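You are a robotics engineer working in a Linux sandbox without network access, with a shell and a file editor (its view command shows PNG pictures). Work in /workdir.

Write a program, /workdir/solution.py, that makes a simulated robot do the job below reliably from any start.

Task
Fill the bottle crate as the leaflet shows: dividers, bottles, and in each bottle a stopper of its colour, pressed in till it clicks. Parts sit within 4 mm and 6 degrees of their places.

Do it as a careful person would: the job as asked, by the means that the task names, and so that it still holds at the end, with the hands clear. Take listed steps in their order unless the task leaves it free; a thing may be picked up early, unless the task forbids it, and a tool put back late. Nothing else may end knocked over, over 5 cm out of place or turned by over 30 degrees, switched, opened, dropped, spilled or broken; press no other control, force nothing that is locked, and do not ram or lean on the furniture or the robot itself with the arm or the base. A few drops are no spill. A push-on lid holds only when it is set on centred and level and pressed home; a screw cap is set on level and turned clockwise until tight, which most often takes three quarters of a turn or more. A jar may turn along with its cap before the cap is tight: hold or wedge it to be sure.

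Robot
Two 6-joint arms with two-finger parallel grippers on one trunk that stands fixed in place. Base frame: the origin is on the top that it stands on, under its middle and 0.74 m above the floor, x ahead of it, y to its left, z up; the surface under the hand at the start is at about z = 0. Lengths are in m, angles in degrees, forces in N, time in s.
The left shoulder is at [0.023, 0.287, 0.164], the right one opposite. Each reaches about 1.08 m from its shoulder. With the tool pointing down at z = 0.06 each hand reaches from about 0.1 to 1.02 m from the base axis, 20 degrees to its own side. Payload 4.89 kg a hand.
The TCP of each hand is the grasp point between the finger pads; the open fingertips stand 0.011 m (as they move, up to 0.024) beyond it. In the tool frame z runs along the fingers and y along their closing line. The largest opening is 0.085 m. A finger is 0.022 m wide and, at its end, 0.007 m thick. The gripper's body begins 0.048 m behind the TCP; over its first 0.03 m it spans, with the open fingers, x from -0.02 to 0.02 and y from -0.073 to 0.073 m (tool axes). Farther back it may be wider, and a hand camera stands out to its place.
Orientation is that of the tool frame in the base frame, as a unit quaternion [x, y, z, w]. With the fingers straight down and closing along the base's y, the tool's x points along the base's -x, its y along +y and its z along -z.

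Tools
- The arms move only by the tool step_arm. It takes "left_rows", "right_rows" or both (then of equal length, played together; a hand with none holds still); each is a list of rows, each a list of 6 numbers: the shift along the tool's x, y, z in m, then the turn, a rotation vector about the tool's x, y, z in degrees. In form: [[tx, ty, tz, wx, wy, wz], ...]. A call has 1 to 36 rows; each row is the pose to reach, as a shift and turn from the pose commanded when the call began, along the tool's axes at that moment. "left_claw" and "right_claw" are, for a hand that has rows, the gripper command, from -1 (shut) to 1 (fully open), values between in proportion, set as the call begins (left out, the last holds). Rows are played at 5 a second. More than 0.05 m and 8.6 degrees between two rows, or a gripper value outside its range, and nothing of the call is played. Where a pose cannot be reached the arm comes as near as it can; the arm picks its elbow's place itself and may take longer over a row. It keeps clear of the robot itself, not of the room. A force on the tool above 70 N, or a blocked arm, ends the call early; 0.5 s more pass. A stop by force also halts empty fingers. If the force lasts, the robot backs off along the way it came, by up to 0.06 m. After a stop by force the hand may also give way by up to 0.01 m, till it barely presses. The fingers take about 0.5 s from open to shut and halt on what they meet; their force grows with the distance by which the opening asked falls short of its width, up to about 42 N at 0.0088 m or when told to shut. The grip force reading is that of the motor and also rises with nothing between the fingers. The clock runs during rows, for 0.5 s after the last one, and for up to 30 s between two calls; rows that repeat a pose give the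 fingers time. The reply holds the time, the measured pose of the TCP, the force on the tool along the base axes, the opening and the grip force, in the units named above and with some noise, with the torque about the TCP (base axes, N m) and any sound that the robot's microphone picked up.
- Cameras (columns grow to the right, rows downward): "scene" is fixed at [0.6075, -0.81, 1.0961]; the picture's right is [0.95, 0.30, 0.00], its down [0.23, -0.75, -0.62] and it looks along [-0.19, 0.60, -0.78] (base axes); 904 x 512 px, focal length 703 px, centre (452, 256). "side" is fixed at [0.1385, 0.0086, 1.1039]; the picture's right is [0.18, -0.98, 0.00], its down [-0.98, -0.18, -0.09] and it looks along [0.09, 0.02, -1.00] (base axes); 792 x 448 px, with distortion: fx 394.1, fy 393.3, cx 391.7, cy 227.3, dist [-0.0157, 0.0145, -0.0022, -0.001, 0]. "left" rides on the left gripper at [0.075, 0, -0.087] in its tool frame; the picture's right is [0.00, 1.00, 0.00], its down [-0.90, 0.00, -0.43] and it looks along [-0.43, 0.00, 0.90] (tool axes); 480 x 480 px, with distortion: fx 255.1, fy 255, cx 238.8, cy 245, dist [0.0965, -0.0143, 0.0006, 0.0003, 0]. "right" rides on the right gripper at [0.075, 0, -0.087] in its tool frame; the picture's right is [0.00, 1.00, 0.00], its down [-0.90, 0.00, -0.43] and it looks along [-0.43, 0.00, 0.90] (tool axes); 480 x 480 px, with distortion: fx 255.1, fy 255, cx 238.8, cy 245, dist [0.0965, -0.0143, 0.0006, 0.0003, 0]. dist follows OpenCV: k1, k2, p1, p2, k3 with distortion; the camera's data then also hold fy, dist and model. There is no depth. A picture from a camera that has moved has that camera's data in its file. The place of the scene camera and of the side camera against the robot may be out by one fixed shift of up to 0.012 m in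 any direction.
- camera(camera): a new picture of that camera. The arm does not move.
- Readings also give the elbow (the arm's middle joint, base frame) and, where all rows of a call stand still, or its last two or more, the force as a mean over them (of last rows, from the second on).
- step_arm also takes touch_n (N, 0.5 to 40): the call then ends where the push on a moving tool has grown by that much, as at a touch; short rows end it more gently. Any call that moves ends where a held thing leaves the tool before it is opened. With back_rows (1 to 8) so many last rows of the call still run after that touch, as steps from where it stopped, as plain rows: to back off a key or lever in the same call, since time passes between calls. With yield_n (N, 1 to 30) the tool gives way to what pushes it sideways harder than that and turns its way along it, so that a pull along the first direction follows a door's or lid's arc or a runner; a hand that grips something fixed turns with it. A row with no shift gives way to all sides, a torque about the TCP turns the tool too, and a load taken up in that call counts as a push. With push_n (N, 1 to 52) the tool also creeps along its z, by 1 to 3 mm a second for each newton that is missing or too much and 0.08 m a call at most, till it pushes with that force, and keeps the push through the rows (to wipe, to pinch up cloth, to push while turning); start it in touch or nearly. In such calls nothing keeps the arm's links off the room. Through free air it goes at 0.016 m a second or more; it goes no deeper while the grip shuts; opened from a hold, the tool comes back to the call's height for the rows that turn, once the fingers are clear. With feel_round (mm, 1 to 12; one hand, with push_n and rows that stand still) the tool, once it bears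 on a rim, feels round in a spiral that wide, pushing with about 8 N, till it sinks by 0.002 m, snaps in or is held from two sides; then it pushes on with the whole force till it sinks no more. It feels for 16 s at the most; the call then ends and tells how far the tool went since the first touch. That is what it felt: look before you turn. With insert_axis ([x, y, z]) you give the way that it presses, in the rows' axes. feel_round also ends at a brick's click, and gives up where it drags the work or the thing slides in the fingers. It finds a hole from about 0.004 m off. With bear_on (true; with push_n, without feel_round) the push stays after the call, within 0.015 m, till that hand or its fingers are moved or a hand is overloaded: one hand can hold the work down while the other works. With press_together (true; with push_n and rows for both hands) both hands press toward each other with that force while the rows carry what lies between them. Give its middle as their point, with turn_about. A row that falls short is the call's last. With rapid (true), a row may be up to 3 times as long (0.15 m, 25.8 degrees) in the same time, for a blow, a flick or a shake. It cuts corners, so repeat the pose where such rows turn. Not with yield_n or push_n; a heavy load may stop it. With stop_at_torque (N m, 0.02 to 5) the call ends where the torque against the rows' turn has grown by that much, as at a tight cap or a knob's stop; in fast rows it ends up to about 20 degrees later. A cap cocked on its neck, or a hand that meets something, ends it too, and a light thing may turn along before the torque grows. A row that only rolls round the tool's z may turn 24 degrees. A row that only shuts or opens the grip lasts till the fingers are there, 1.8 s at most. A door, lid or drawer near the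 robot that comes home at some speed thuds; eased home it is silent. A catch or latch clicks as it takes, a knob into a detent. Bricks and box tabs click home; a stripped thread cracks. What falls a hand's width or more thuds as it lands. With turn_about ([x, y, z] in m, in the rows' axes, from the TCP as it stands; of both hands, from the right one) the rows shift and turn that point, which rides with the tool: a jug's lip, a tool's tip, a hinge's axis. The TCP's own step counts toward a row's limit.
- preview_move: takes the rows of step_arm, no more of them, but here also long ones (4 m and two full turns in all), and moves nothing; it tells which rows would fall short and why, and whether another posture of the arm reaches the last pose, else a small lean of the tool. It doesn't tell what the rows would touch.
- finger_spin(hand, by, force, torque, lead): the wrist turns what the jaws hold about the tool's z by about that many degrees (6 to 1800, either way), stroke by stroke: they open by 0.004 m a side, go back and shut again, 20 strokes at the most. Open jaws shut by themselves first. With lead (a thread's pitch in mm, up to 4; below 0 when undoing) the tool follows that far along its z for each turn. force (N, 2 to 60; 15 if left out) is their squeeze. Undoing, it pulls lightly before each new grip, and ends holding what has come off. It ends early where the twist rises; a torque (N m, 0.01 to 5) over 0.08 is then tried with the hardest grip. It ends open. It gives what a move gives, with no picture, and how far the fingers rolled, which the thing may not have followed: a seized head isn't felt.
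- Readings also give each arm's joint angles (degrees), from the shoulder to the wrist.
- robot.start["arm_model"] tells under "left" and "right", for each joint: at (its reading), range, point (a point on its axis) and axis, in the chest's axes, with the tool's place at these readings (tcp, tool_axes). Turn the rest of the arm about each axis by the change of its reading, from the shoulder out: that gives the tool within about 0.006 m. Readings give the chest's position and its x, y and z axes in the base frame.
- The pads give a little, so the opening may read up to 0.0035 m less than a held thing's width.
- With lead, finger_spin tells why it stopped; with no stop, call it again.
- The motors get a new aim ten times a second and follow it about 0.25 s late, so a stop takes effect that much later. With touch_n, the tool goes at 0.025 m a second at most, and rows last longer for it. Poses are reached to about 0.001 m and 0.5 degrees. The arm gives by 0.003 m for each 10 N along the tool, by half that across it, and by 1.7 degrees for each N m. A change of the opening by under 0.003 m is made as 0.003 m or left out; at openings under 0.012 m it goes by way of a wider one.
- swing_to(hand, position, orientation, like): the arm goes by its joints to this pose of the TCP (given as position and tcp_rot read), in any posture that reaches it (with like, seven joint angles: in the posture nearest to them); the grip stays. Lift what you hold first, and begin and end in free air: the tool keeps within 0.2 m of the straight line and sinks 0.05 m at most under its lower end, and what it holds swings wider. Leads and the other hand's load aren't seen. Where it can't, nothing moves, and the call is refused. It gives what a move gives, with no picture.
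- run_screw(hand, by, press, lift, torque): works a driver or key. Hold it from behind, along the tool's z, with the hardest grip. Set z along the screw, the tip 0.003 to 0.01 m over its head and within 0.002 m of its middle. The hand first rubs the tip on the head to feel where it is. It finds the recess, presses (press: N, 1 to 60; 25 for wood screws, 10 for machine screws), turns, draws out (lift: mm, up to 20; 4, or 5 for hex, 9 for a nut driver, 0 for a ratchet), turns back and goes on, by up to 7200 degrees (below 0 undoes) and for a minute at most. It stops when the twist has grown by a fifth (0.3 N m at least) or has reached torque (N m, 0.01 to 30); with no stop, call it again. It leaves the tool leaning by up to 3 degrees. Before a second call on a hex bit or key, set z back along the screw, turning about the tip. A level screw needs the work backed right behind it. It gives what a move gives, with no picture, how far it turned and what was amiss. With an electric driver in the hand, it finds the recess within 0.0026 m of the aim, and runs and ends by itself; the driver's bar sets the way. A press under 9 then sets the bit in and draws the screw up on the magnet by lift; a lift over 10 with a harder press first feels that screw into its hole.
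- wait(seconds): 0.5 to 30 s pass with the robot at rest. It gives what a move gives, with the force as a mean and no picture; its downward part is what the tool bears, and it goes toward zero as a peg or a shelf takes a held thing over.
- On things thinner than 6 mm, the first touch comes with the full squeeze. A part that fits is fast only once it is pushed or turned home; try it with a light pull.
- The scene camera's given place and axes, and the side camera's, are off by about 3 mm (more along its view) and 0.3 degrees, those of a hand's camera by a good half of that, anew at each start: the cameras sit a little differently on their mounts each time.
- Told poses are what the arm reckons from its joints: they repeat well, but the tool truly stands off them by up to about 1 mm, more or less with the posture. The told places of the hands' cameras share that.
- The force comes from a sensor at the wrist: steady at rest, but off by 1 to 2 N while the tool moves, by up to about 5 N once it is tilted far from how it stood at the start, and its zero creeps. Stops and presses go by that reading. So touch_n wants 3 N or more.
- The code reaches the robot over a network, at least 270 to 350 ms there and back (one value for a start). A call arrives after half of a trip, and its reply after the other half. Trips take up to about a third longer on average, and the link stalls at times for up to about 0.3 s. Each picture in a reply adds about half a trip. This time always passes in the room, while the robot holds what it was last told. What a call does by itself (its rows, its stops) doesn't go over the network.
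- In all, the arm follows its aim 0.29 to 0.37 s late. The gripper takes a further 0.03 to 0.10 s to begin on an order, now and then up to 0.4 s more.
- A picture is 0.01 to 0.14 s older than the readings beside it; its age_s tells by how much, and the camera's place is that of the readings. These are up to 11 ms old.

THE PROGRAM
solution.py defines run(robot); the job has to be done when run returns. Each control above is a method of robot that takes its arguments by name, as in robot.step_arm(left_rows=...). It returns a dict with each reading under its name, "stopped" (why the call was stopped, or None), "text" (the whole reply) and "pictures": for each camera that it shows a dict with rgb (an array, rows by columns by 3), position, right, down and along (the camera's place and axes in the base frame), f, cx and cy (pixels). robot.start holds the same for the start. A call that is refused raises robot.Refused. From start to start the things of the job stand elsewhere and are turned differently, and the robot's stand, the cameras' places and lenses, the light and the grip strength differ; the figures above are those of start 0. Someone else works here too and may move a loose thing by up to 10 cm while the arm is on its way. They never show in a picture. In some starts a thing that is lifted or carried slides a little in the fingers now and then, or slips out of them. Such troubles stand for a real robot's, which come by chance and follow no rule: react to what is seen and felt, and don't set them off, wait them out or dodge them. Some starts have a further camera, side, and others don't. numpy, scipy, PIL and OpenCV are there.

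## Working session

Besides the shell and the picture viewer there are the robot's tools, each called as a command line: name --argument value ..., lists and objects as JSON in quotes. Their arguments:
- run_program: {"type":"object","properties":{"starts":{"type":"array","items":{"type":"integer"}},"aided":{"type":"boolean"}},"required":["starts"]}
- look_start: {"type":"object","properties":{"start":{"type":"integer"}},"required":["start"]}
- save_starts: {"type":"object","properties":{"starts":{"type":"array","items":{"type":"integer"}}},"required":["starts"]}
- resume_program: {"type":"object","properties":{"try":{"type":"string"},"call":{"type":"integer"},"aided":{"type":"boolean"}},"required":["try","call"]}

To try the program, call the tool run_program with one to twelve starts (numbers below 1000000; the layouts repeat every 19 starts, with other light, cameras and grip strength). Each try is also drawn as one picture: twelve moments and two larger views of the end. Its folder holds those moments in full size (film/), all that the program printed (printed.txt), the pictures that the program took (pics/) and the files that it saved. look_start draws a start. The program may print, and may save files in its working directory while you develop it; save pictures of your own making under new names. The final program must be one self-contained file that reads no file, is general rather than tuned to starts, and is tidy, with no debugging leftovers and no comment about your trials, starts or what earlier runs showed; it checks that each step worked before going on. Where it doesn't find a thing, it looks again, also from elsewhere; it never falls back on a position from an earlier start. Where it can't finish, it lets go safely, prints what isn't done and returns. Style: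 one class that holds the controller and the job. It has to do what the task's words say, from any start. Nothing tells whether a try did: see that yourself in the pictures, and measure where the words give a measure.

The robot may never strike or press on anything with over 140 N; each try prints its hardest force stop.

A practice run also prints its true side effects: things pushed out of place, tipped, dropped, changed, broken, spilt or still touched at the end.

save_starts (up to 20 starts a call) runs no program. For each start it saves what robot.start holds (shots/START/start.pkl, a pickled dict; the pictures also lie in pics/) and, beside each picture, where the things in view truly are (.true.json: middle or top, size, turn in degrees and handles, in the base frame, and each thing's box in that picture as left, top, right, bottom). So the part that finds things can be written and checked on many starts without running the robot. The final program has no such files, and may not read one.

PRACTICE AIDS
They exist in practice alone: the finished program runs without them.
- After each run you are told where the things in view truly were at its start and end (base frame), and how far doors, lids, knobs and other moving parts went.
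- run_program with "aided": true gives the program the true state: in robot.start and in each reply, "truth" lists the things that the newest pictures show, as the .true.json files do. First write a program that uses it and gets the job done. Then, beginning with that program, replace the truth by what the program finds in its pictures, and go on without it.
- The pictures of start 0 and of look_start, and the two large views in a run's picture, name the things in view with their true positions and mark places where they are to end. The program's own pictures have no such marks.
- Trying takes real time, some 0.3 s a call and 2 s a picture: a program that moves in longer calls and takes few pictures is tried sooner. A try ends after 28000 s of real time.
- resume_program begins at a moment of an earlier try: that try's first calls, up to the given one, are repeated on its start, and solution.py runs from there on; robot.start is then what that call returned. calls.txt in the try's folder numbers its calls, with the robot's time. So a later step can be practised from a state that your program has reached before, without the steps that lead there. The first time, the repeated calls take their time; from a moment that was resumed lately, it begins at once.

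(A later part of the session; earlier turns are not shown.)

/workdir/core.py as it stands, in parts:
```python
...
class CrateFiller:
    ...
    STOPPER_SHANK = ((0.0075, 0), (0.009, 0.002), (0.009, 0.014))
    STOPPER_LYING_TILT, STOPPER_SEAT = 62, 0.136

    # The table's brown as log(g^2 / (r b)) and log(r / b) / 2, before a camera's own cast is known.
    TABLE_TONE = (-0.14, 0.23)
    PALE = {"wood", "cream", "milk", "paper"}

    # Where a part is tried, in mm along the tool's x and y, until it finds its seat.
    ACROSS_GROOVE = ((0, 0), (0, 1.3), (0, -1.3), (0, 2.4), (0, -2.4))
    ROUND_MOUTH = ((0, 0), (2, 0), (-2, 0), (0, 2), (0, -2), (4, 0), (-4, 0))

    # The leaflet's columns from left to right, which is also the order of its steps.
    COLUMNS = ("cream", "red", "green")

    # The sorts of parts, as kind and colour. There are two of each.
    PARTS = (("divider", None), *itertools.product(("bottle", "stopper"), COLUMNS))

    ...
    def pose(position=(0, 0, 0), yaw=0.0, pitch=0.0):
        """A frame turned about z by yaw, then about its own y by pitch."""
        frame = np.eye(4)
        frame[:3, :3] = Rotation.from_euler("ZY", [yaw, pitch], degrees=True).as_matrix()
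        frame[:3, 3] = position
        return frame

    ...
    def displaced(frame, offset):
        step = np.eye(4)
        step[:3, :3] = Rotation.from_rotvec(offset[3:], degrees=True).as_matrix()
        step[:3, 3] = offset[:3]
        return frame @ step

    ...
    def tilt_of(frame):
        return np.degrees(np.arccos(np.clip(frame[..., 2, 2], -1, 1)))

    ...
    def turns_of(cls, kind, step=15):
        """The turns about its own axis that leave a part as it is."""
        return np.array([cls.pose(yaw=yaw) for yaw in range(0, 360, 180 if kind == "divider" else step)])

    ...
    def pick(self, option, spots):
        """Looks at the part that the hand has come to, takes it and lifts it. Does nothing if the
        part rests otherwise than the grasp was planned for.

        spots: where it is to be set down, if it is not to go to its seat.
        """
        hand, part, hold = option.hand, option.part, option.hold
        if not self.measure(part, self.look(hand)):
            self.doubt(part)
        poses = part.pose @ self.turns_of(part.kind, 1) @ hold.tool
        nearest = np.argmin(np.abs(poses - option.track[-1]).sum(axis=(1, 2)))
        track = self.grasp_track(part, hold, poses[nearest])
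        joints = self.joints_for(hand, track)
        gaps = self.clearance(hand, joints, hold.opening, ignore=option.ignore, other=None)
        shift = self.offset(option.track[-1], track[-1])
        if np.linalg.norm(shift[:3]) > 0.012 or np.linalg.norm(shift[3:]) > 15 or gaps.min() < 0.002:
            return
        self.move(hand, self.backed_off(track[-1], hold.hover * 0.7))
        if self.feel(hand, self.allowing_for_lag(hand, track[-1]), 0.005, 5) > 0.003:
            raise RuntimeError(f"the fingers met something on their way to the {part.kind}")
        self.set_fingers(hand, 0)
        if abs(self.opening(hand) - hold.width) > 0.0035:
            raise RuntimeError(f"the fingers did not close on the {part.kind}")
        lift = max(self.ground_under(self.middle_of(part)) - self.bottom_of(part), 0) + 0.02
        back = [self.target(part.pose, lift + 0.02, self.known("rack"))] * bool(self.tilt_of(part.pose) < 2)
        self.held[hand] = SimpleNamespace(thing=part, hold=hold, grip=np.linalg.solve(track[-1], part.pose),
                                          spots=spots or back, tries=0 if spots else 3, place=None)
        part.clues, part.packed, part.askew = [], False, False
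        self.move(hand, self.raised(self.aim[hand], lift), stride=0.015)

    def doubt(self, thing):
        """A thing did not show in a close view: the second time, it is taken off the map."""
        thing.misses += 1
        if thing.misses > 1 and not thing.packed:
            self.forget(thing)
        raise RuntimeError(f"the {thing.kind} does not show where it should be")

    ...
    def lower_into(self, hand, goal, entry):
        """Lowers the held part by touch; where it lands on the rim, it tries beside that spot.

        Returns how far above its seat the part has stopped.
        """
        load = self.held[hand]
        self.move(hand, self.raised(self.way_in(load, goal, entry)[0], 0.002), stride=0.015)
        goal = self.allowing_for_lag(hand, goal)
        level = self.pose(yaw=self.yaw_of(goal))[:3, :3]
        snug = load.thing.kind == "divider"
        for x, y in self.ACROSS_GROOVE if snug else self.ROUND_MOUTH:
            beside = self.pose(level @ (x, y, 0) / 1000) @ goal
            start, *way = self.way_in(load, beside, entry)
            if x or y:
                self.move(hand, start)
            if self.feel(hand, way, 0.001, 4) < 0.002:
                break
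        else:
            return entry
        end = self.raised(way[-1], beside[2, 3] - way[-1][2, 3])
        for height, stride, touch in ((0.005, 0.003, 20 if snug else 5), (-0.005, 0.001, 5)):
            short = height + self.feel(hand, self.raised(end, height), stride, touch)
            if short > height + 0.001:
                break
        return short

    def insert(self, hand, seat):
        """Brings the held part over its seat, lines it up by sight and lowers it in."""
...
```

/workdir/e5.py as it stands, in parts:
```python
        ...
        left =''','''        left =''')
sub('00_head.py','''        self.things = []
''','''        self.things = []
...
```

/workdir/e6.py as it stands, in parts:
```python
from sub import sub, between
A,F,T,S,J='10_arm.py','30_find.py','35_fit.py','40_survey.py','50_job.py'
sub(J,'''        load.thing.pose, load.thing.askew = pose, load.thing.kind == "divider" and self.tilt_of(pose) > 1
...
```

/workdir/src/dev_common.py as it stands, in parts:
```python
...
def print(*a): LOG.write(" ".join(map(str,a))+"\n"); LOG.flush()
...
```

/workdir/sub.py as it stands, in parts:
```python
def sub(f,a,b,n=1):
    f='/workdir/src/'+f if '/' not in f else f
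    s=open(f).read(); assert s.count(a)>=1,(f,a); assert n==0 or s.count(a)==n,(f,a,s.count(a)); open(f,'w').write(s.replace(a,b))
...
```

```bash
cd /workdir && awk '/pick right divider \[0.522/{f=1} f&&/Trying again/{print; exit} f' runs/042_start59/log.txt | cut -c1-250; ls runs/042_start59 runs/042_start59/film; cat t_view.py
```

```text
  pick right divider [0.522, -0.153] lean 2 cost 1.57
    #57 picture 12 right
      askew  divider#265 [0.522, -0.152] 4 err [-0.9, -2.8, -10.0] tilt 2.3/9 dyaw 0.0
      askew  divider#322 [0.509, -0.087] 1 notruth
  measure divider#265 True share 0.79 moved [3.3, 6.3, 7.4] err [0.8, -0.4, -3.0] tilt 8.8/9 dyaw 0.4
    #58 t136.3 r n2 {} [0.4986, -0.1621, 0.1233] e [-0.6, 0.2, -0.7, -0.0, -0.4, 0.1] F [-0.3, 0.5, -0.1] T [-0.09, -0.03, 0.01] w 0.0224 
    #59 t139.4 r n10 {'touch_n': 5} [0.4986, -0.1546, 0.074] e [-0.1, 0.3, 0.2, -0.0, -0.4, 0.1] F [-0.5, -0.1, 0.2] T [0.0, -0.06, 0.01] w 0.0224 
    #60 t141.3 r n3 {'right_claw': -1.0} [0.4985, -0.1546, 0.0741] e [-0.0, 0.3, 0.1, 0.1, -0.0, -0.0] F [-0.5, -0.5, -0.1] T [0.03, -0.07, 0.05] w 0.0059 
    #61 t143.3 r n4 {} [0.499, -0.1547, 0.1121] e [-0.5, 0.2, 0.2, 0.1, -0.1, 0.1] F [-0.5, -0.1, -0.6] T [0.01, -0.05, -0.01] w 0.0059 
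  insert
    #63 t150.6 r n27 {} [0.3454, 0.1048, 0.1663] e [-0.1, 0.2, -0.3, -0.2, -0.2, -0.0] F [-0.4, 0.0, 0.3] T [0.0, -0.05, 0.03] w 0.0059 
    #64 picture 13 right
      askew  divider#322 [0.509, -0.087] 1 notruth
  measure crate#10 True share 0.88 moved [-0.1, -0.4, 0.0] err [-0.0, -0.6, -0.0] tilt 0.0/0 dyaw -0.0
  measure_load divider [0.76, 0.77, 0.77, 0.7] change [-2.8, 0.1, -1.0, -0.0, 0.1, 0.1] err [-1.3, -0.2, -1.0] tilt 0.2/6 dyaw 0.3
    #65 t154.3 r n3 {} [0.3331, 0.1205, 0.1485] e [-0.2, 0.2, 0.4, 0.0, -0.2, 0.2] F [0.4, -0.2, 0.0] T [0.04, 0.07, 0.02] w 0.0059 
    #66 t162.7 r n36 {'touch_n': 4} [0.3367, 0.1199, 0.1302] e [-0.0, -0.3, -3.4, 0.0, 0.1, -0.1] F [-0.2, 0.3, 1.1] T [-0.03, 0.03, 0.02] w 0.0059 stopped in row 36 (right) TOUCH's line, as far along as the tool got
    #67 t164.3 r n2 {} [0.3319, 0.1214, 0.1468] e [0.8, -0.1, -0.0, 0.0, -0.3, -0.0] F [-0.3, -0.5, -0.1] T [0.07, -0.03, 0.01] w 0.0059 
    #68 t172.1 r n35 {'touch_n': 4} [0.3357, 0.122, 0.1306] e [1.0, 0.5, -4.7, -0.2, -0.3, 0.3] F [-0.7, -0.5, -0.1] T [0.01, -0.11, -0.01] w 0.0059 stopped in row 33 (right) TOUCH's line, as far along as the tool got
    #69 t173.9 r n2 {} [0.3331, 0.1187, 0.1465] e [-0.4, -0.2, 0.4, 0.2, 0.2, -0.3] F [-0.3, -0.2, -0.2] T [0.04, -0.03, 0.0] w 0.0059 
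    #70 t179.8 r n34 {'touch_n': 4} [0.3337, 0.1196, 0.1339] e [3.0, 0.7, -8.0, 0.0, -2.1, -0.5] F [-0.4, 0.6, -0.1] T [0.04, -0.09, 0.06] w 0.0059 stopped in row 24 (right) TOUCH's line, as far along as the tool got
    #71 t181.4 r n1 {} [0.3332, 0.1219, 0.1471] e [-0.5, -0.7, -0.2, 0.5, 0.2, 0.2] F [-0.6, -0.2, -0.6] T [0.01, -0.08, 0.0] w 0.0059 
    #72 t189.4 r n35 {'touch_n': 4} [0.3365, 0.1217, 0.1302] e [0.2, -0.9, -4.3, 0.3, 0.6, 0.3] F [-0.4, -0.2, 0.2] T [-0.03, -0.05, -0.02] w 0.0059 stopped in row 34 (right) TOUCH's line, as far along as the tool got
    #73 t191.1 r n2 {} [0.332, 0.1182, 0.1464] e [0.8, 0.4, 0.4, -0.1, -0.2, -0.0] F [-0.2, -0.9, -0.4] T [0.13, -0.02, 0.01] w 0.0059 
    #74 t197.1 r n35 {'touch_n': 4} [0.3327, 0.1183, 0.1352] e [4.0, 0.5, -9.3, -0.3, -3.1, -0.6] F [0.4, 0.2, 0.9] T [0.15, -0.15, 0.09] w 0.0059 stopped in row 25 (right) TOUCH's line, as far along as the tool got
Trying again: the divider stopped 62 mm above its seat.
runs/042_start59:
calls.txt
film
film.png
log.txt
pics
printed.txt
shots.pkl
solution.py

runs/042_start59/film:
00_0s.png
01_33s.png
02_75s.png
03_144s.png
04_206s.png
05_314s.png
06_435s.png
07_606s.png
08_793s.png
09_978s.png
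10_1147s.png
11_1327s.png
import sys
from data import *
path=sys.argv[1]; d=job(path); c=filler(d); ims=[]
for i in map(int,sys.argv[2:]):
    sh=d['shots'][i]; restore(c,sh); v=mkview(c,sh); im=overlay(c,v); im[~v.free]=im[~v.free]//2+np.uint8([60,0,0]); ims.append(cv2.resize(im,None,fx=1.5,fy=1.5))
cv2.imwrite('/tmp/a.png',np.hstack(ims))
```

```bash
cd /workdir && export OMP_NUM_THREADS=1 && python3 t_view.py runs/042_start59 13 19
```

```text
(no output)
```

View /tmp/a.png

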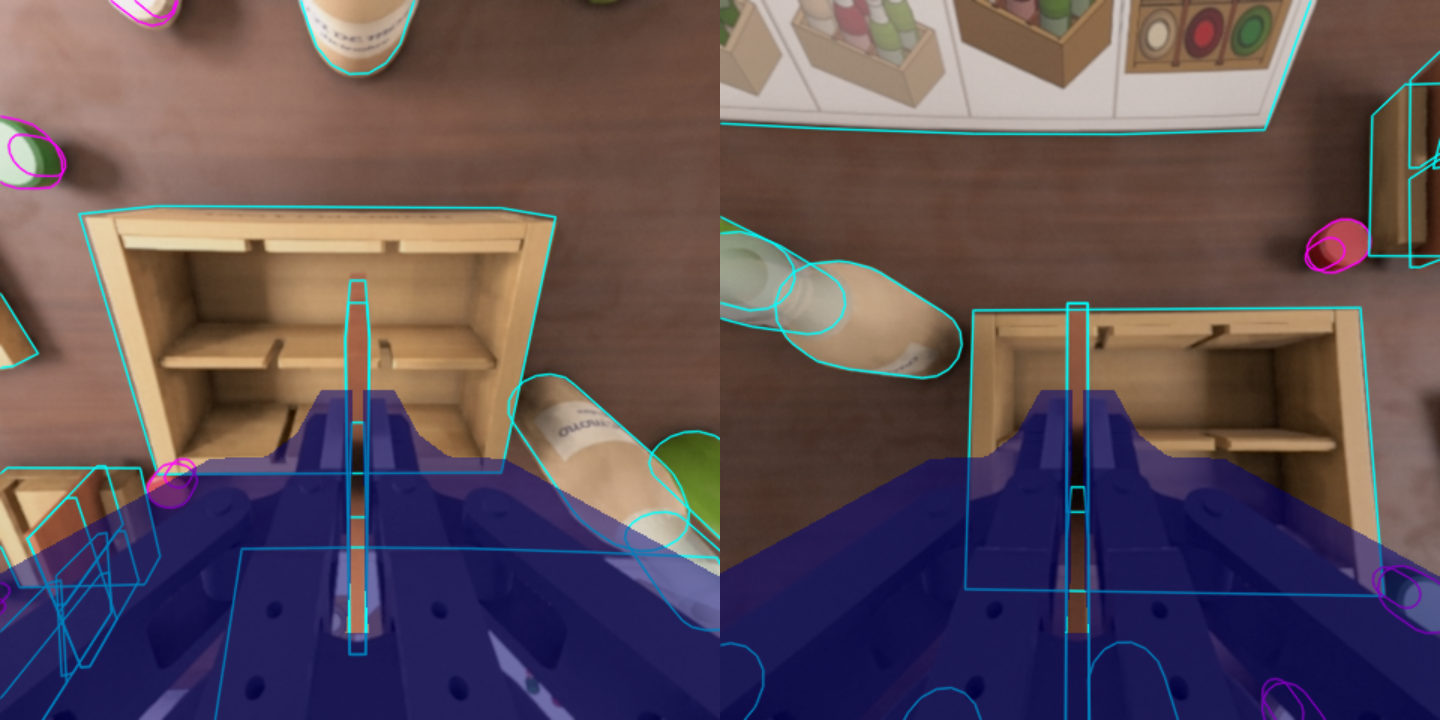

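```bash
cd /workdir && awk '/^STEP divider None \[0.031/{f=1} f' runs/042_start64/log.txt | grep -v -E 'picture|askew|new |gone ' | cut -c1-175 | head -110; for s in 65 66 67; do ./story runs/042_start$s "" 600; done
```

```text
STEP divider None [0.031, 0.0] cpu 117
    #98 t300.9 r n13 {'right_claw': 1.0} [0.4605, -0.4493, 0.37] e [-0.8, -0.2, -0.3, 0.2, 0.1, -0.1] F [0.5, 1.2, -0.6] T [-0.22, 0.05, -0.02] w 0.0853 
    #102 t307.1 l n9 {} [0.1898, -0.0725, 0.3817] e [-0.7, -0.5, -0.5, 0.0, 0.1, -0.3] F [0.7, -0.7, 0.4] T [0.11, 0.1, -0.03] w 0.022 
    #104 t310.6 r n9 {'right_claw': 1.0} [0.4593, -0.1492, 0.37] e [-0.5, 0.9, -0.2, 0.3, 0.0, 0.2] F [0.5, 0.8, -0.6] T [-0.16, 0.06, -0.04] w 0.0853 
    #107 t317.1 r n12 {'right_claw': 1.0} [0.5898, -0.2991, 0.3705] e [0.4, 0.9, -0.4, 0.4, -0.1, -0.2] F [0.7, 1.2, -0.8] T [-0.16, 0.13, 0.05] w 0.0853 
    #110 t324.7 r n9 {'right_claw': 0.88} [0.5966, -0.3097, 0.0855] e [0.0, 0.9, -0.0, 0.4, -0.1, -0.2] F [0.1, 0.4, 0.0] T [-0.06, 0.01, 0.05] w 0.0804 
  pick right divider [0.525, -0.323] lean 28 cost 4.40
  measure divider#564 True share 0.93 moved [-0.6, -0.8, -0.3] err [-0.7, -0.4, 0.1] tilt 90.1/90 dyaw -89.3
    #112 t329.8 r n2 {} [0.5858, -0.3054, 0.0663] e [0.3, 0.3, -0.2, 0.1, -0.0, -0.2] F [0.8, 0.9, 0.2] T [-0.12, 0.09, 0.1] w 0.0804 
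    #113 t332.9 r n10 {'touch_n': 5} [0.5643, -0.3002, 0.0229] e [-0.1, 0.6, -0.4, 0.1, -0.0, -0.2] F [0.1, 0.7, -0.4] T [-0.09, 0.04, 0.05] w 0.0804 
    #114 t334.9 r n3 {'right_claw': -1.0} [0.5644, -0.3003, 0.0233] e [-0.0, 0.5, -0.8, 0.0, 0.0, -0.3] F [0.6, 0.7, -0.5] T [-0.09, 0.1, 0.05] w 0.064 
    #115 t336.7 r n3 {} [0.5638, -0.3002, 0.0428] e [0.3, 0.4, -0.1, 0.0, 0.0, -0.3] F [0.0, 0.8, -1.2] T [-0.07, 0.08, 0.03] w 0.064 
  put_down
    #116 t338.5 r n2 {'touch_n': 4} [0.5641, -0.3003, 0.0382] e [0.2, 0.4, -0.7, 0.0, 0.0, -0.3] F [0.2, 0.6, -0.5] T [-0.1, 0.06, 0.05] w 0.064 
    #117 t340.5 r n3 {'right_claw': 0.88} [0.5641, -0.3003, 0.0381] e [0.2, 0.4, -0.6, 0.0, 0.0, -0.3] F [0.4, 0.5, -0.1] T [-0.09, 0.09, 0.04] w 0.0799 
    #118 t342.7 r n5 {} [0.5954, -0.3078, 0.0997] e [0.4, 0.5, -0.1, 0.0, 0.0, -0.3] F [0.2, 1.3, -0.7] T [-0.16, 0.07, 0.07] w 0.0799 
Trying again: the divider had to be let go where it was.
    #119 t344.1 r n1 {} [0.5955, -0.3077, 0.0997] e [0.3, 0.6, -0.1, 0.0, 0.0, -0.3] F [0.1, 1.3, -0.8] T [-0.16, 0.07, 0.06] w 0.0799 
    #121 t351.3 r n9 {'right_claw': 1.0} [0.5896, -0.2989, 0.3707] e [0.6, 1.1, -0.5, 0.1, 0.0, 0.0] F [0.2, 0.9, -0.4] T [-0.13, 0.04, 0.04] w 0.0848 
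    #124 t357.6 r n12 {'right_claw': 1.0} [0.459, -0.1491, 0.3698] e [-0.5, 1.2, 0.0, 0.4, 0.0, -0.3] F [0.5, 0.8, -0.4] T [-0.17, 0.06, -0.05] w 0.0848 
    #128 t364.0 l n9 {} [0.2926, 0.1304, 0.5465] e [-1.1, -1.9, -1.1, -0.1, 0.1, 0.1] F [-0.2, -1.4, 0.6] T [0.2, -0.02, -0.04] w 0.022 
    #130 t368.3 r n12 {'right_claw': 1.0} [0.5892, -0.1487, 0.3697] e [0.6, 1.3, 0.6, 0.0, 0.1, -0.2] F [-0.2, 0.6, -0.4] T [-0.11, 0.02, 0.0] w 0.0848 
    #133 t375.8 l n14 {'left_claw': 1.0} [0.4601, 0.2993, 0.3707] e [-0.4, -0.1, -0.9, 0.2, -0.0, -0.1] F [0.7, -0.2, 1.5] T [-0.05, 0.07, 0.03] w 0.0853 
    #136 t381.5 l n7 {'left_claw': 1.0} [0.3303, 0.1491, 0.3709] e [-0.6, -0.0, -1.2, 0.1, -0.1, -0.2] F [1.1, 0.4, 1.7] T [-0.11, 0.12, 0.05] w 0.0853 
    #139 t387.8 r n15 {'right_claw': 1.0} [0.3312, -0.5997, 0.3712] e [-0.7, 0.3, -1.5, -0.1, -0.4, -0.0] F [0.4, 1.0, -0.3] T [-0.14, 0.1, 0.03] w 0.0848 
    #142 t393.2 l n10 {'left_claw': 1.0} [0.2004, 0.4486, 0.372] e [-0.7, -0.1, -2.4, 0.0, 0.4, 0.2] F [1.2, 0.1, 1.3] T [-0.05, 0.15, 0.06] w 0.0853 
    #145 t400.2 r n18 {'right_claw': 1.0} [0.1986, -0.0004, 0.3687] e [0.9, -0.4, 1.7, 0.2, -0.2, -0.1] F [0.6, 0.9, -0.6] T [-0.11, 0.11, 0.03] w 0.0848 
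    #148 t406.9 l n15 {'left_claw': 1.0} [0.5906, 0.2995, 0.3702] e [-0.6, 0.4, -0.4, 0.3, 0.2, -0.1] F [0.8, 0.3, 1.1] T [-0.11, 0.09, 0.02] w 0.0853 
    #151 t414.4 r n20 {'right_claw': 1.0} [0.591, -0.5991, 0.3702] e [-1.0, -0.6, -0.6, -0.0, -0.1, -0.0] F [0.8, 1.3, -0.5] T [-0.24, 0.11, -0.05] w 0.0848 
    #154 t419.6 l n9 {'left_claw': 1.0} [0.3307, 0.4493, 0.3715] e [-0.3, 0.4, -1.7, 0.1, -0.1, -0.1] F [1.3, -0.1, 1.8] T [-0.03, 0.15, 0.04] w 0.0853 
    #157 t425.3 r n12 {'right_claw': 1.0} [0.201, -0.6004, 0.3702] e [-0.9, -0.4, -0.5, 0.2, -0.3, -0.1] F [0.7, 0.5, -0.5] T [-0.07, 0.14, 0.01] w 0.0848 
    #160 t431.6 l n13 {'left_claw': 1.0} [0.331, -0.001, 0.3702] e [-0.9, -1.0, -0.5, -0.4, 0.0, 0.1] F [0.9, -0.1, 1.2] T [0.05, 0.05, -0.06] w 0.0853 
    #163 t436.9 l n12 {'left_claw': 1.0} [0.5906, 0.2999, 0.3704] e [-0.1, 0.5, -0.5, 0.1, 0.2, 0.1] F [0.6, -0.2, 1.2] T [-0.04, 0.06, 0.0] w 0.0853 
    #166 t444.0 l n18 {'left_claw': 1.0} [0.2006, 0.4489, 0.3723] e [0.2, -1.1, -2.4, 0.0, 0.3, -0.2] F [0.3, -0.6, 1.5] T [0.12, -0.08, -0.08] w 0.0853 
    #169 t451.4 r n15 {'right_claw': 1.0} [0.5899, -0.299, 0.37] e [-0.9, 0.4, -0.3, 0.1, 0.3, -0.2] F [0.8, 1.0, -0.7] T [-0.19, 0.1, -0.03] w 0.0848 
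    #172 t462.4 r n14 {'right_claw': 0.88} [0.5096, -0.2865, 0.1111] e [0.2, 0.7, -0.8, -0.0, 0.0, -0.3] F [0.1, 0.3, 0.2] T [-0.05, 0.03, 0.01] w 0.0799 
  pick right divider [0.529, -0.324] lean 1 cost 2.44
  measure divider#658 True share 0.94 moved [1.9, -1.2, -3.0] err [2.1, -0.8, -1.3] tilt 90.6/90 dyaw -87.7
    #174 t467.9 r n2 {} [0.5111, -0.2863, 0.0836] e [0.0, 0.7, -0.3, 0.0, 0.0, -0.2] F [-0.2, 0.5, 0.0] T [-0.07, -0.01, 0.0] w 0.0799 
    #175 t471.1 r n10 {'touch_n': 5} [0.512, -0.2884, 0.0346] e [0.2, 0.2, -0.3, 0.0, 0.0, -0.2] F [-0.3, 0.6, -0.1] T [-0.11, -0.01, 0.0] w 0.0799 
    #176 t473.1 r n3 {'right_claw': -1.0} [0.5119, -0.2884, 0.0346] e [0.3, 0.2, -0.3, 0.1, -0.0, -0.2] F [-0.4, 0.7, 0.0] T [-0.12, -0.03, -0.01] w 0.064 
    #177 t475.0 r n3 {} [0.512, -0.2884, 0.0577] e [0.2, 0.2, -0.4, 0.1, -0.0, -0.2] F [-0.2, 0.2, -0.7] T [-0.03, -0.03, -0.02] w 0.064 
  put_down
    #179 t478.4 r n7 {} [0.5139, -0.2879, 0.2196] e [0.7, 0.6, -0.6, 0.1, -0.0, -0.2] F [-0.2, 0.6, -0.8] T [-0.09, 0.01, -0.01] w 0.064 
DROP divider [0.533, -0.327, 0.2]
    #180 t480.5 r n1 {'right_claw': 0.69} [0.5118, -0.2873, 0.2293] e [0.7, 1.2, -0.6, 0.1, -0.0, -0.2] F [0.2, 0.5, -0.3] T [-0.1, 0.05, -0.03] w 0.0728 heard: thud
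    #181 t483.0 r n3 {'right_claw': -1.0} [0.5118, -0.2873, 0.2292] e [0.7, 1.2, -0.5, 0.1, -0.0, -0.2] F [-0.2, 0.6, -0.5] T [-0.1, 0.01, -0.03] w 0.0 
Trying again: the divider slipped out of the fingers.
    #182 t485.1 r n3 {'right_claw': -0.67} [0.5118, -0.2873, 0.2291] e [0.7, 1.2, -0.4, 0.1, -0.0, -0.2] F [0.1, 0.5, -0.4] T [-0.09, 0.03, -0.02] w 0.014 
    #184 t493.5 r n14 {'right_claw': 1.0} [0.5895, -0.1488, 0.3697] e [-1.0, 0.9, -0.0, 0.1, 0.2, -0.0] F [0.4, 0.4, -1.1] T [-0.12, 0.07, -0.05] w 0.0853 
    #187 t502.4 r n21 {'right_claw': 1.0} [0.5903, -0.4486, 0.37] e [1.1, 0.8, 0.4, -0.1, -0.1, -0.2] F [-0.5, 0.3, 0.1] T [-0.02, -0.02, 0.03] w 0.0853 
    #190 t511.5 r n21 {'right_claw': 1.0} [0.4592, -0.149, 0.3698] e [-0.7, 1.1, -0.0, 0.1, 0.0, -0.1] F [0.4, 0.6, -0.9] T [-0.13, 0.05, -0.04] w 0.0853 
    #194 t521.5 r n13 {} [0.1233, -0.2285, 0.6608] e [-0.1, 0.2, 0.1, 0.0, 0.3, -0.3] F [0.3, 0.3, -0.5] T [-0.04, 0.06, 0.0] w 0.0853 
    #196 t529.0 l n28 {'left_claw': 1.0} [0.327, -0.3003, 0.3682] e [0.6, 2.7, 2.1, -0.0, -0.2, 0.4] F [-0.4, -0.6, 0.6] T [0.14, -0.08, -0.02] w 0.0853 
    #200 t537.5 l n18 {} [0.6077, 0.2872, 0.5281] e [-2.0, 0.7, 0.4, -0.2, 0.1, -0.1] F [-0.2, -0.9, 0.5] T [0.14, -0.06, -0.03] w 0.0853 
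    #202 t542.4 r n15 {'right_claw': 1.0} [0.3283, 0.1509, 0.3689] e [-0.6, 1.9, 0.9, 0.2, 0.1, -0.4] F [1.0, 0.8, -0.5] T [-0.14, 0.14, -0.08] w 0.0853 
    #205 t547.6 r n6 {} [0.3523, 0.064, 0.5282] e [0.1, 1.6, 0.3, 0.2, -0.0, -0.1] F [0.1, 0.4, -0.3] T [-0.08, 0.06, -0.01] w 0.0853 
    #207 t555.3 l n29 {'left_claw': 1.0} [0.3751, 0.4265, 0.3918] e [2.1, -1.3, 0.2, 0.3, -0.1, -0.2] F [0.3, -0.4, 1.0] T [0.01, 0.03, -0.01] w 0.0853 
    #208 t557.6 l n5 {'left_claw': 1.0} [0.3302, 0.4499, 0.3704] e [-0.0, 0.2, -0.4, -0.1, 0.2, 0.1] F [1.2, -0.7, 1.1] T [0.07, 0.13, 0.02] w 0.0853 
    #211 t564.8 l n16 {'left_claw': 1.0} [0.5901, 0.3004, 0.3691] e [-0.4, 0.4, 0.8, -0.1, 0.0, 0.1] F [0.6, -1.1, 1.0] T [0.17, -0.02, -0.11] w 0.0853 
    #214 t571.4 r n15 {'right_claw': 1.0} [0.3307, -0.4498, 0.3705] e [-0.2, -0.6, -0.6, 0.2, -0.2, 0.0] F [0.6, 0.9, -0.5] T [-0.16, 0.11, -0.06] w 0.0853 
    #217 t581.5 l n21 {'left_claw': 1.0} [0.1999, 0.4489, 0.3706] e [-0.7, -0.5, -0.9, 0.2, 0.1, -0.2] F [0.8, -0.3, 1.8] T [-0.04, 0.07, 0.06] w 0.0853 
    #220 t589.4 l n22 {'left_claw': 1.0} [0.2, 0.0001, 0.3685] e [-0.5, 0.1, 1.4, -0.2, 0.1, -0.0] F [0.3, -0.7, 0.8] T [0.11, -0.03, -0.06] w 0.0853 
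    #223 t593.8 r n8 {'right_claw': 1.0} [0.5901, -0.4485, 0.3701] e [-1.3, 0.4, -0.6, 0.2, -0.0, 0.0] F [0.3, 0.7, -0.5] T [-0.14, 0.05, -0.03] w 0.0853 
    #226 t600.2 l n14 {'left_claw': 1.0} [0.5898, 0.3005, 0.3693] e [0.3, -0.0, 0.8, 0.0, 0.3, -0.1] F [0.2, -0.3, 1.4] T [-0.03, -0.01, -0.01] w 0.0853 
    #229 t609.2 l n25 {'left_claw': 1.0} [0.1996, 0.4496, 0.3701] e [0.4, -0.4, 0.0, -0.1, 0.3, -0.2] F [0.1, -0.9, 1.3] T [0.14, -0.1, -0.07] w 0.0853 
    #232 t617.1 r n21 {'right_claw': 1.0} [0.3308, -0.5996, 0.3705] e [0.3, 0.9, -0.4, -0.1, -0.2, -0.3] F [0.0, 0.1, 0.0] T [0.01, 0.05, 0.03] w 0.0853 
    #235 t627.6 r n21 {'right_claw': 1.0} [0.1997, -0.1502, 0.3691] e [-0.0, 0.2, 0.9, 0.3, 0.2, 0.2] F [1.1, 0.9, -0.8] T [-0.17, 0.18, -0.07] w 0.0853 
    #238 t634.6 l n18 {'left_claw': 1.0} [0.4596, 0.1494, 0.3681] e [-0.3, -0.6, 1.9, -0.2, 0.0, -0.3] F [0.2, -0.5, 0.8] T [0.08, -0.03, -0.06] w 0.0853 
    #241 t644.1 l n14 {'left_claw': 0.88} [0.4966, -0.2767, 0.0856] e [1.7, 1.2, 3.2, -0.1, 0.3, 0.1] F [-0.3, -0.4, 0.3] T [0.03, 0.0, -0.01] w 0.0804 
  pick left divider [0.529, -0.327] lean 15 cost 3.50
  measure divider#1058 True share 0.94 moved [0.3, -1.0, -1.2] err [-0.1, 0.6, 0.0] tilt 90.0/90 dyaw -45.3
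    #243 t652.0 l n2 {} [0.5026, -0.2795, 0.0676] e [0.5, -0.1, 0.3, -0.2, 0.1, -0.1] F [-0.3, -0.8, 1.0] T [0.13, 0.01, 0.03] w 0.0804 
    #244 t655.4 l n10 {'touch_n': 5} [0.5152, -0.2852, 0.0201] e [-0.2, 0.0, 0.6, -0.2, 0.1, -0.1] F [-0.2, -0.4, 1.1] T [0.07, 0.03, 0.01] w 0.0804 
    #245 t657.4 l n3 {'left_claw': -1.0} [0.5151, -0.2851, 0.0204] e [-0.1, 0.1, 0.3, -0.2, 0.1, -0.1] F [0.0, -1.0, 1.2] T [0.15, 0.05, 0.02] w 0.064 
    #246 t659.3 l n3 {} [0.5151, -0.2853, 0.0402] e [-0.1, -0.1, 0.5, -0.2, 0.1, -0.1] F [0.1, -0.5, -0.4] T [0.07, 0.02, -0.01] w 0.064 
  put_down
    #248 t663.3 r n7 {} [0.2071, -0.0814, 0.5451] e [-0.0, 1.5, 0.3, 0.0, 0.2, -0.3] F [0.2, 0.3, -0.9] T [-0.06, 0.07, -0.01] w 0.0853 
    #250 t665.9 l n27 {} [0.5196, -0.2908, 0.1328] e [-131.0, -143.5, -142.4, -12.3, -79.6, 25.7] F [0.3, -0.6, 0.4] T [0.07, 0.06, -0.03] w 0.0 stopped in row 5 (left hand): 
Trying again: the divider slipped out of the fingers.
    #251 t667.9 l n3 {'left_claw': -0.67} [0.5196, -0.2907, 0.1329] e [0.0, 0.1, -0.1, -0.0, -0.0, -0.0] F [0.3, -0.9, 0.4] T [0.11, 0.06, -0.02] w 0.014 
    #253 t676.5 l n16 {'left_claw': 1.0} [0.5897, -0.1505, 0.3701] e [0.6, 0.1, 0.1, 0.1, -0.1, 0.1] F [-0.6, -1.2, 0.0] T [0.19, -0.12, -0.04] w 0.0853 
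    #256 t681.3 l n5 {'left_claw': 1.0} [0.4595, -0.1501, 0.3696] e [0.1, 0.4, 0.5, 0.1, -0.1, 0.1] F [0.0, -1.3, 0.5] T [0.25, -0.04, -0.05] w 0.0853 
    #260 t689.5 l n19 {} [0.2901, 0.1321, 0.5451] e [0.0, 0.9, 0.3, -0.0, -0.0, -0.2] F [-0.2, -0.6, 0.4] T [0.11, -0.02, -0.03] w 0.0853 
    #262 t693.9 r n13 {'right_claw': 1.0} [0.5896, -0.2985, 0.3701] e [-1.2, 0.9, -0.5, -0.0, -0.2, -0.2] F [0.5, 1.1, -0.8] T [-0.21, 0.11, -0.03] w 0.0853 
    #265 t699.2 r n6 {'right_claw': 1.0} [0.5902, -0.4482, 0.3701] e [-1.6, 0.4, -0.7, -0.0, -0.2, -0.2] F [0.8, 1.2, -0.9] T [-0.24, 0.13, -0.05] w 0.0853 
    #268 t707.2 l n13 {'left_claw': 1.0} [0.3292, -0.0006, 0.3695] e [0.6, -0.6, 0.7, 0.0, -0.2, -0.2] F [0.3, -0.3, 1.7] T [0.09, -0.05, -0.06] w 0.0853 
    #271 t712.4 l n13 {'left_claw': 1.0} [0.3292, 0.4501, 0.3702] e [0.4, -0.7, -0.1, -0.0, -0.2, -0.0] F [1.1, -0.7, 1.3] T [0.04, 0.12, 0.02] w 0.0853 
    #274 t720.1 r n21 {'right_claw': 1.0} [0.4602, -0.4487, 0.3704] e [1.2, 0.6, 0.0, 0.1, 0.1, -0.3] F [0.1, -0.1, -0.5] T [0.07, 0.07, 0.02] w 0.0853 
    #277 t726.5 l n9 {'left_claw': 1.0} [0.5887, 0.3001, 0.3701] e [0.5, -1.2, 0.1, 0.1, -0.2, 0.0] F [0.1, -0.4, 1.0] T [0.0, 0.01, -0.02] w 0.0853 
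    #280 t733.9 l n18 {'left_claw': 1.0} [0.199, 0.45, 0.3704] e [0.5, -0.9, -0.3, -0.2, -0.3, -0.0] F [0.6, -0.8, 1.6] T [0.04, 0.04, 0.0] w 0.0853 
    #283 t741.4 l n22 {'left_claw': 1.0} [0.1989, -0.0003, 0.3699] e [1.0, -0.3, 0.5, 0.1, -0.1, 0.2] F [0.4, -1.1, 1.5] T [0.19, -0.03, -0.09] w 0.0853 
    #286 t746.6 l n12 {'left_claw': 1.0} [0.4588, 0.3003, 0.3701] e [0.7, -1.0, 0.1, 0.1, 0.0, 0.0] F [0.0, -0.6, 1.5] T [0.03, -0.01, -0.02] w 0.0853 
    #289 t751.4 r n7 {'right_claw': 1.0} [0.331, -0.5986, 0.3706] e [1.1, 1.4, -0.2, 0.1, -0.2, -0.2] F [0.3, 0.0, -0.5] T [0.02, 0.1, 0.04] w 0.0853 
    #293 t757.2 r n7 {} [0.3491, -0.6496, 0.5454] e [0.9, 1.4, 0.0, -0.1, 0.1, -0.3] F [0.2, 0.2, -1.2] T [-0.04, 0.08, 0.0] w 0.0853 
    #295 t761.8 l n14 {'left_claw': 1.0} [0.1994, -0.1503, 0.3701] e [0.6, -0.3, 0.1, 0.0, -0.2, -0.0] F [0.2, -0.8, 0.8] T [0.16, -0.05, -0.09] w 0.0853 
    #299 t769.0 l n5 {} [0.1886, -0.0718, 0.3812] e [0.6, -0.1, -0.0, -0.0, -0.0, -0.0] F [-0.1, -1.4, 0.7] T [0.21, -0.04, -0.03] w 0.0853 
    #301 t772.9 r n11 {'right_claw': 1.0} [0.59, -0.4476, 0.3701] e [2.2, 0.8, 0.7, 0.1, -0.2, -0.2] F [-0.6, 0.0, -0.3] T [0.02, -0.02, -0.01] w 0.0853 
    #305 t780.0 l n8 {} [0.4175, 0.0587, 0.3814] e [0.3, 0.1, -0.2, 0.1, -0.1, 0.1] F [-0.2, -1.5, 0.8] T [0.21, -0.04, -0.03] w 0.0853 
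    #307 t785.9 r n21 {'right_claw': 1.0} [0.1985, -0.1496, 0.3699] e [0.1, 1.5, 0.1, 0.1, 0.3, -0.3] F [1.1, 0.7, -1.2] T [-0.18, 0.18, -0.07] w 0.0853 
    #310 t791.9 l n15 {'left_claw': 1.0} [0.329, 0.4499, 0.37] e [0.2, -1.0, 0.1, -0.0, -0.0, -0.2] F [0.9, -0.7, 1.5] T [0.04, 0.09, 0.01] w 0.0853 
    #314 t799.7 r n7 {} [0.2074, -0.0812, 0.5455] e [-0.3, 1.3, -0.1, -0.0, 0.0, -0.2] F [0.0, 0.2, -1.0] T [-0.04, 0.03, -0.01] w 0.0853 
    #316 t806.3 l n24 {'left_claw': 0.88} [0.5014, -0.2883, 0.089] e [-0.3, -0.2, 0.3, -0.0, -0.2, -0.1] F [0.3, -1.0, 0.1] T [0.13, 0.06, 0.03] w 0.0804 
  pick left divider [0.541, -0.33] lean 15 cost 3.43
  measure divider#1492 True share 0.95 moved [0.2, -0.7, -0.0] err [-0.7, 1.5, 0.0] tilt 90.0/90 dyaw -45.0
    #318 t811.1 l n2 {} [0.5073, -0.2862, 0.0682] e [-0.6, 0.1, -0.4, 0.0, 0.1, 0.1] F [0.0, -1.3, 0.2] T [0.17, 0.01, 0.03] w 0.0804 
    #319 t814.2 l n10 {'touch_n': 5} [0.5206, -0.2896, 0.0211] e [-0.2, -0.3, -0.5, 0.0, 0.1, 0.1] F [-0.7, -1.5, 1.1] T [0.21, -0.03, 0.04] w 0.0804 
    #320 t816.2 l n3 {'left_claw': -1.0} [0.5205, -0.2896, 0.0214] e [-0.2, -0.3, -0.8, 0.0, 0.1, 0.1] F [0.1, -0.5, 3.4] T [0.12, 0.08, 0.01] w 0.064 
    #321 t818.0 l n3 {} [0.5207, -0.2895, 0.04] e [-0.4, -0.4, 0.6, 0.1, 0.1, 0.1] F [-0.4, -0.9, -0.3] T [0.11, -0.02, 0.01] w 0.064 
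  put_down
divider None:  Pld0 ins DROP[0.471,-0.17,0.191] !divider slipped. Prd2 Prd30 !divider does not show. Prd3 Pld45 Prb0 put DRAG Prd15 ins => True
divider None:  Prd4 ins DROP[0.499,-0.196,0.1] !divider slipped. Pld1 DRAG Pld2 ins => True
END t 708.7 cpu 194
divider None:  Pld0 ins DROP[0.378,-0.0,0.101] !divider slipped. Prd4 ins => True
divider None:  Prd0 ins DROP[0.589,-0.231,0.046] !divider slipped. Pld4 ins => True
END t 315.9 cpu 80
divider None:  Prd0 ins DROP[0.564,-0.245,0.073] !divider slipped. Prd6 ins => True
divider None:  Prd0 ins DROP[0.576,-0.301,0.055] !divider slipped. Prd2 ins => True
END t 293.1 cpu 79
```

```bash
cd /workdir && cp -r src v/src_ctx12 && python3 - <<'E'
from sub import *
sub('00_head.py',"    ACROSS_GROOVE = ((0, 0), (0, 1.3), (0, -1.3), (0, 2.4), (0, -2.4))","    ROUND_GROOVE = ((0, 0), (0, 1.3), (0, -1.3), (2, 0), (-2, 0), (0, 2.4), (0, -2.4))")
sub('50_job.py',"self.ACROSS_GROOVE","self.ROUND_GROOVE")
sub('50_job.py','''            self.doubt(part)
        poses = part.pose @ self.turns_of(part.kind, 1) @ hold.tool
''','''            self.doubt(part)
        if part.kind == "divider" and self.tilt_of(part.pose) < 25:
            part.pose = self.righted(part.pose)
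        poses = part.pose @ self.turns_of(part.kind, 1) @ hold.tool
''')
sub('50_job.py','''    def doubt(self, thing):''','''    def righted(self, pose):
        """A leaning divider's pose once level fingers have shut on it. Tilted ones may jam it in its slot."""
        top = self.pose((0, 0, 0.8 * self.DIVIDER[2]))
        lean = np.degrees(np.arctan2(pose[2, 1], pose[2, 2]))
        return self.displaced(pose @ top, (0, 0, 0, -lean, 0, 0)) @ np.linalg.inv(top)

    def doubt(self, thing):''')
E
./mk real dropdiv && awk 'length>110' src/[0-9]*.py; python3 - <<'E'
import sys; sys.path.insert(0,'/workdir')
import numpy as np
from core import CrateFiller as C
c=C.__new__(C)
P=C.displaced(C.pose((.4,.1,.012),30),np.array((0,0,0,12,4,0.)))
Q=c.righted(P); print(np.round(P,3)); print(np.round(Q,3))
E
```

```text
[[ 0.86  -0.483  0.164  0.4  ]
 [ 0.505  0.851 -0.145  0.1  ]
 [-0.069  0.208  0.976  0.012]
 [ 0.     0.     0.     1.   ]]
[[ 0.86  -0.506  0.06   0.405]
 [ 0.505  0.862  0.035  0.091]
 [-0.069 -0.     0.998  0.011]
 [ 0.     0.     0.     1.   ]]
```

run_program --starts '[64,59,76,77]' --aided true

```text
start 64: the program ran to its end; ended at 294 s after 141 calls; force stops 0; side effects: none; picture: runs/043_start64/film.png
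truly, at the start (base frame, m): slotted divider middle [0.487, -0.328, 0.044], turned -17.0 degrees; slotted divider middle [0.47, -0.382, 0.044], turned -17.0 degrees; cream liqueur bottle middle [0.378, 0.211, 0.075], turned -17.0 degrees; cream liqueur bottle middle [0.098, 0.083, 0.075], turned 113.0 degrees; red liqueur bottle middle [0.185, 0.053, 0.075], turned -30.0 degrees; red liqueur bottle middle [0.412, 0.052, 0.075], turned -105.0 degrees; green liqueur bottle middle [0.495, 0.024, 0.075], turned -174.0 degrees; green liqueur bottle middle [0.263, 0.26, 0.075], turned 98.0 degrees; cream stopper middle [0.459, -0.457, 0.015], turned -138.0 degrees; cream stopper middle [0.485, -0.201, 0.015], turned 116.0 degrees; red stopper middle [0.336, -0.25, 0.015], turned 125.0 degrees; red stopper middle [0.447, -0.257, 0.015], turned 34.0 degrees; green stopper middle [0.155, -0.138, 0.015], turned -14.0 degrees; green stopper middle [0.265, -0.256, 0.015], turned 58.0 degrees; leaflet middle [0.661, 0.035, 0.133], turned -94.0 degrees; bottle crate middle [0.36, -0.11, 0.035], turned -90.0 degrees
truly, at the end (base frame, m): slotted divider middle [0.363, -0.078, 0.04], turned 1.0 degrees; slotted divider middle [0.364, -0.14, 0.04], turned 1.0 degrees; cream liqueur bottle middle [0.378, 0.211, 0.075], turned -17.0 degrees; cream liqueur bottle middle [0.098, 0.083, 0.075], turned 113.0 degrees; red liqueur bottle middle [0.185, 0.053, 0.075], turned -30.0 degrees; red liqueur bottle middle [0.412, 0.052, 0.075], turned -105.0 degrees; green liqueur bottle middle [0.495, 0.024, 0.075], turned -174.0 degrees; green liqueur bottle middle [0.263, 0.26, 0.075], turned 98.0 degrees; cream stopper middle [0.459, -0.457, 0.015], turned -138.0 degrees; cream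 stopper middle [0.485, -0.201, 0.015], turned 116.0 degrees; red stopper middle [0.336, -0.25, 0.015], turned 125.0 degrees; red stopper middle [0.518, -0.264, 0.013], turned 59.0 degrees; green stopper middle [0.155, -0.138, 0.015], turned -14.0 degrees; green stopper middle [0.265, -0.256, 0.015], turned 58.0 degrees

start 59: the program ran to its end; ended at 333 s after 148 calls; force stops 0; side effects: none; picture: runs/043_start59/film.png
truly, at the start (base frame, m): slotted divider middle [0.532, -0.09, 0.044], turned -2.0 degrees; slotted divider middle [0.531, -0.146, 0.044], turned -2.0 degrees; cream liqueur bottle middle [0.201, 0.105, 0.075], turned 86.0 degrees; cream liqueur bottle middle [0.423, 0.243, 0.075], turned -111.0 degrees; red liqueur bottle middle [0.209, 0.356, 0.075], turned -27.0 degrees; red liqueur bottle middle [0.445, 0.53, 0.075], turned 70.0 degrees; green liqueur bottle middle [0.176, 0.22, 0.075], turned 125.0 degrees; green liqueur bottle middle [0.469, 0.358, 0.075], turned -144.0 degrees; cream stopper middle [0.199, 0.011, 0.015], turned 6.0 degrees; cream stopper middle [0.095, -0.129, 0.015], turned 172.0 degrees; red stopper middle [0.614, -0.216, 0.015], turned -141.0 degrees; red stopper middle [0.483, -0.036, 0.015], turned -89.0 degrees; green stopper middle [0.43, -0.25, 0.013], turned 106.0 degrees; green stopper middle [0.266, -0.065, 0.015], turned 41.0 degrees; leaflet middle [0.674, 0.21, 0.133], turned -90.0 degrees; divider rack middle [0.531, -0.118, 0.013], turned -2.0 degrees
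truly, at the end (base frame, m): slotted divider middle [0.361, 0.059, 0.04], turned 0.0 degrees; slotted divider middle [0.362, 0.121, 0.04], turned 180.0 degrees; cream liqueur bottle middle [0.201, 0.105, 0.075], turned 86.0 degrees; cream liqueur bottle middle [0.423, 0.243, 0.075], turned -111.0 degrees; red liqueur bottle middle [0.209, 0.356, 0.075], turned -27.0 degrees; red liqueur bottle middle [0.445, 0.53, 0.075], turned 70.0 degrees; green liqueur bottle middle [0.176, 0.22, 0.075], turned 125.0 degrees; green liqueur bottle middle [0.469, 0.358, 0.075], turned -144.0 degrees; cream stopper middle [0.199, 0.011, 0.015], turned 6.0 degrees; cream stopper middle [0.095, -0.129, 0.015], turned 172.0 degrees; red stopper middle [0.614, -0.216, 0.015], turned -141.0 degrees; red stopper middle [0.483, -0.036, 0.015], turned -89.0 degrees; green stopper middle [0.43, -0.25, 0.013], turned 106.0 degrees; green stopper middle [0.266, -0.065, 0.015], turned 41.0 degrees; bottle crate middle [0.362, 0.09, 0.035], turned -91.0 degrees; stopper block middle [0.34, -0.206, 0.01], turned -81.0 degrees

start 76: the program ran to its end; ended at 857 s after 403 calls; force stops 0; side effects: none; picture: runs/043_start76/film.png
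truly, at the start (base frame, m): slotted divider middle [0.569, -0.204, 0.044], turned -28.0 degrees; slotted divider middle [0.543, -0.254, 0.044], turned -28.0 degrees; cream liqueur bottle middle [0.354, 0.149, 0.075], turned -31.0 degrees; cream liqueur bottle middle [0.482, 0.242, 0.075], turned -45.0 degrees; red liqueur bottle middle [0.185, 0.103, 0.075], turned 0.0 degrees; red liqueur bottle middle [0.518, -0.087, 0.075], turned 8.0 degrees; green liqueur bottle middle [0.096, 0.117, 0.075], turned 156.0 degrees; green liqueur bottle middle [0.196, 0.394, 0.075], turned 75.0 degrees; cream stopper middle [0.161, -0.057, 0.015], turned 79.0 degrees; cream stopper middle [0.157, -0.165, 0.015], turned -65.0 degrees; red stopper middle [0.362, -0.148, 0.015], turned -15.0 degrees; red stopper middle [0.28, -0.414, 0.013], turned 177.0 degrees; green stopper middle [0.434, -0.353, 0.015], turned -148.0 degrees; green stopper middle [0.136, -0.108, 0.015], turned -95.0 degrees; leaflet middle [0.674, 0.11, 0.133], turned -90.0 degrees; bottle crate middle [0.36, -0.01, 0.035], turned -90.0 degrees
truly, at the end (base frame, m): slotted divider middle [0.354, -0.038, 0.076], turned -179.0 degrees; slotted divider middle [0.358, 0.024, 0.04], turned 1.0 degrees; cream liqueur bottle middle [0.354, 0.149, 0.075], turned -31.0 degrees; cream liqueur bottle middle [0.482, 0.242, 0.075], turned -45.0 degrees; red liqueur bottle middle [0.185, 0.103, 0.075], turned 0.0 degrees; red liqueur bottle middle [0.582, -0.439, 0.075], turned -5.0 degrees; green liqueur bottle middle [0.096, 0.117, 0.075], turned 156.0 degrees; green liqueur bottle middle [0.358, 0.4, 0.075], turned 57.0 degrees; cream stopper middle [0.161, -0.057, 0.015], turned 79.0 degrees; cream stopper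 middle [0.157, -0.165, 0.015], turned -65.0 degrees; red stopper middle [0.362, -0.148, 0.015], turned -15.0 degrees; red stopper middle [0.28, -0.414, 0.013], turned 177.0 degrees; green stopper middle [0.434, -0.353, 0.015], turned -148.0 degrees; green stopper middle [0.136, -0.108, 0.015], turned -95.0 degrees; bottle crate middle [0.358, -0.007, 0.035], turned -89.0 degrees

start 77: the program ran to its end; ended at 280 s after 135 calls; force stops 0; side effects: none; picture: runs/043_start77/film.png
truly, at the start (base frame, m): slotted divider middle [0.523, -0.112, 0.044], turned -5.0 degrees; slotted divider middle [0.519, -0.168, 0.044], turned -5.0 degrees; cream liqueur bottle middle [0.208, -0.076, 0.075], turned -72.0 degrees; cream liqueur bottle middle [0.235, 0.33, 0.075], turned 3.0 degrees; red liqueur bottle middle [0.419, 0.319, 0.075], turned 69.0 degrees; red liqueur bottle middle [0.178, 0.382, 0.075], turned 176.0 degrees; green liqueur bottle middle [0.324, 0.29, 0.075], turned -178.0 degrees; green liqueur bottle middle [0.217, 0.147, 0.075], turned 85.0 degrees; cream stopper middle [0.385, -0.059, 0.015], turned -160.0 degrees; cream stopper middle [0.52, -0.259, 0.015], turned -161.0 degrees; red stopper middle [0.213, 0.021, 0.015], turned 131.0 degrees; red stopper middle [0.609, -0.033, 0.015], turned -74.0 degrees; green stopper middle [0.099, -0.113, 0.015], turned -15.0 degrees; green stopper middle [0.486, 0.109, 0.015], turned 135.0 degrees; leaflet middle [0.636, 0.218, 0.133], turned -85.0 degrees; divider rack middle [0.521, -0.14, 0.013], turned -5.0 degrees
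truly, at the end (base frame, m): slotted divider middle [0.36, 0.121, 0.04], turned -180.0 degrees; slotted divider middle [0.36, 0.059, 0.04], turned 0.0 degrees; cream liqueur bottle middle [0.208, -0.076, 0.075], turned -72.0 degrees; cream liqueur bottle middle [0.235, 0.33, 0.075], turned 3.0 degrees; red liqueur bottle middle [0.419, 0.319, 0.075], turned 69.0 degrees; red liqueur bottle middle [0.178, 0.382, 0.075], turned 176.0 degrees; green liqueur bottle middle [0.324, 0.29, 0.075], turned -178.0 degrees; green liqueur bottle middle [0.217, 0.147, 0.075], turned 85.0 degrees; cream stopper middle [0.385, -0.059, 0.015], turned -160.0 degrees; cream stopper middle [0.52, -0.259, 0.015], turned -161.0 degrees; red stopper middle [0.213, 0.021, 0.015], turned 131.0 degrees; red stopper middle [0.609, -0.033, 0.015], turned -74.0 degrees; green stopper middle [0.099, -0.113, 0.015], turned -15.0 degrees; green stopper middle [0.486, 0.109, 0.015], turned 135.0 degrees; bottle crate middle [0.36, 0.09, 0.035], turned -90.0 degrees; leaflet middle [0.636, 0.218, 0.133], turned -85.0 degrees
```

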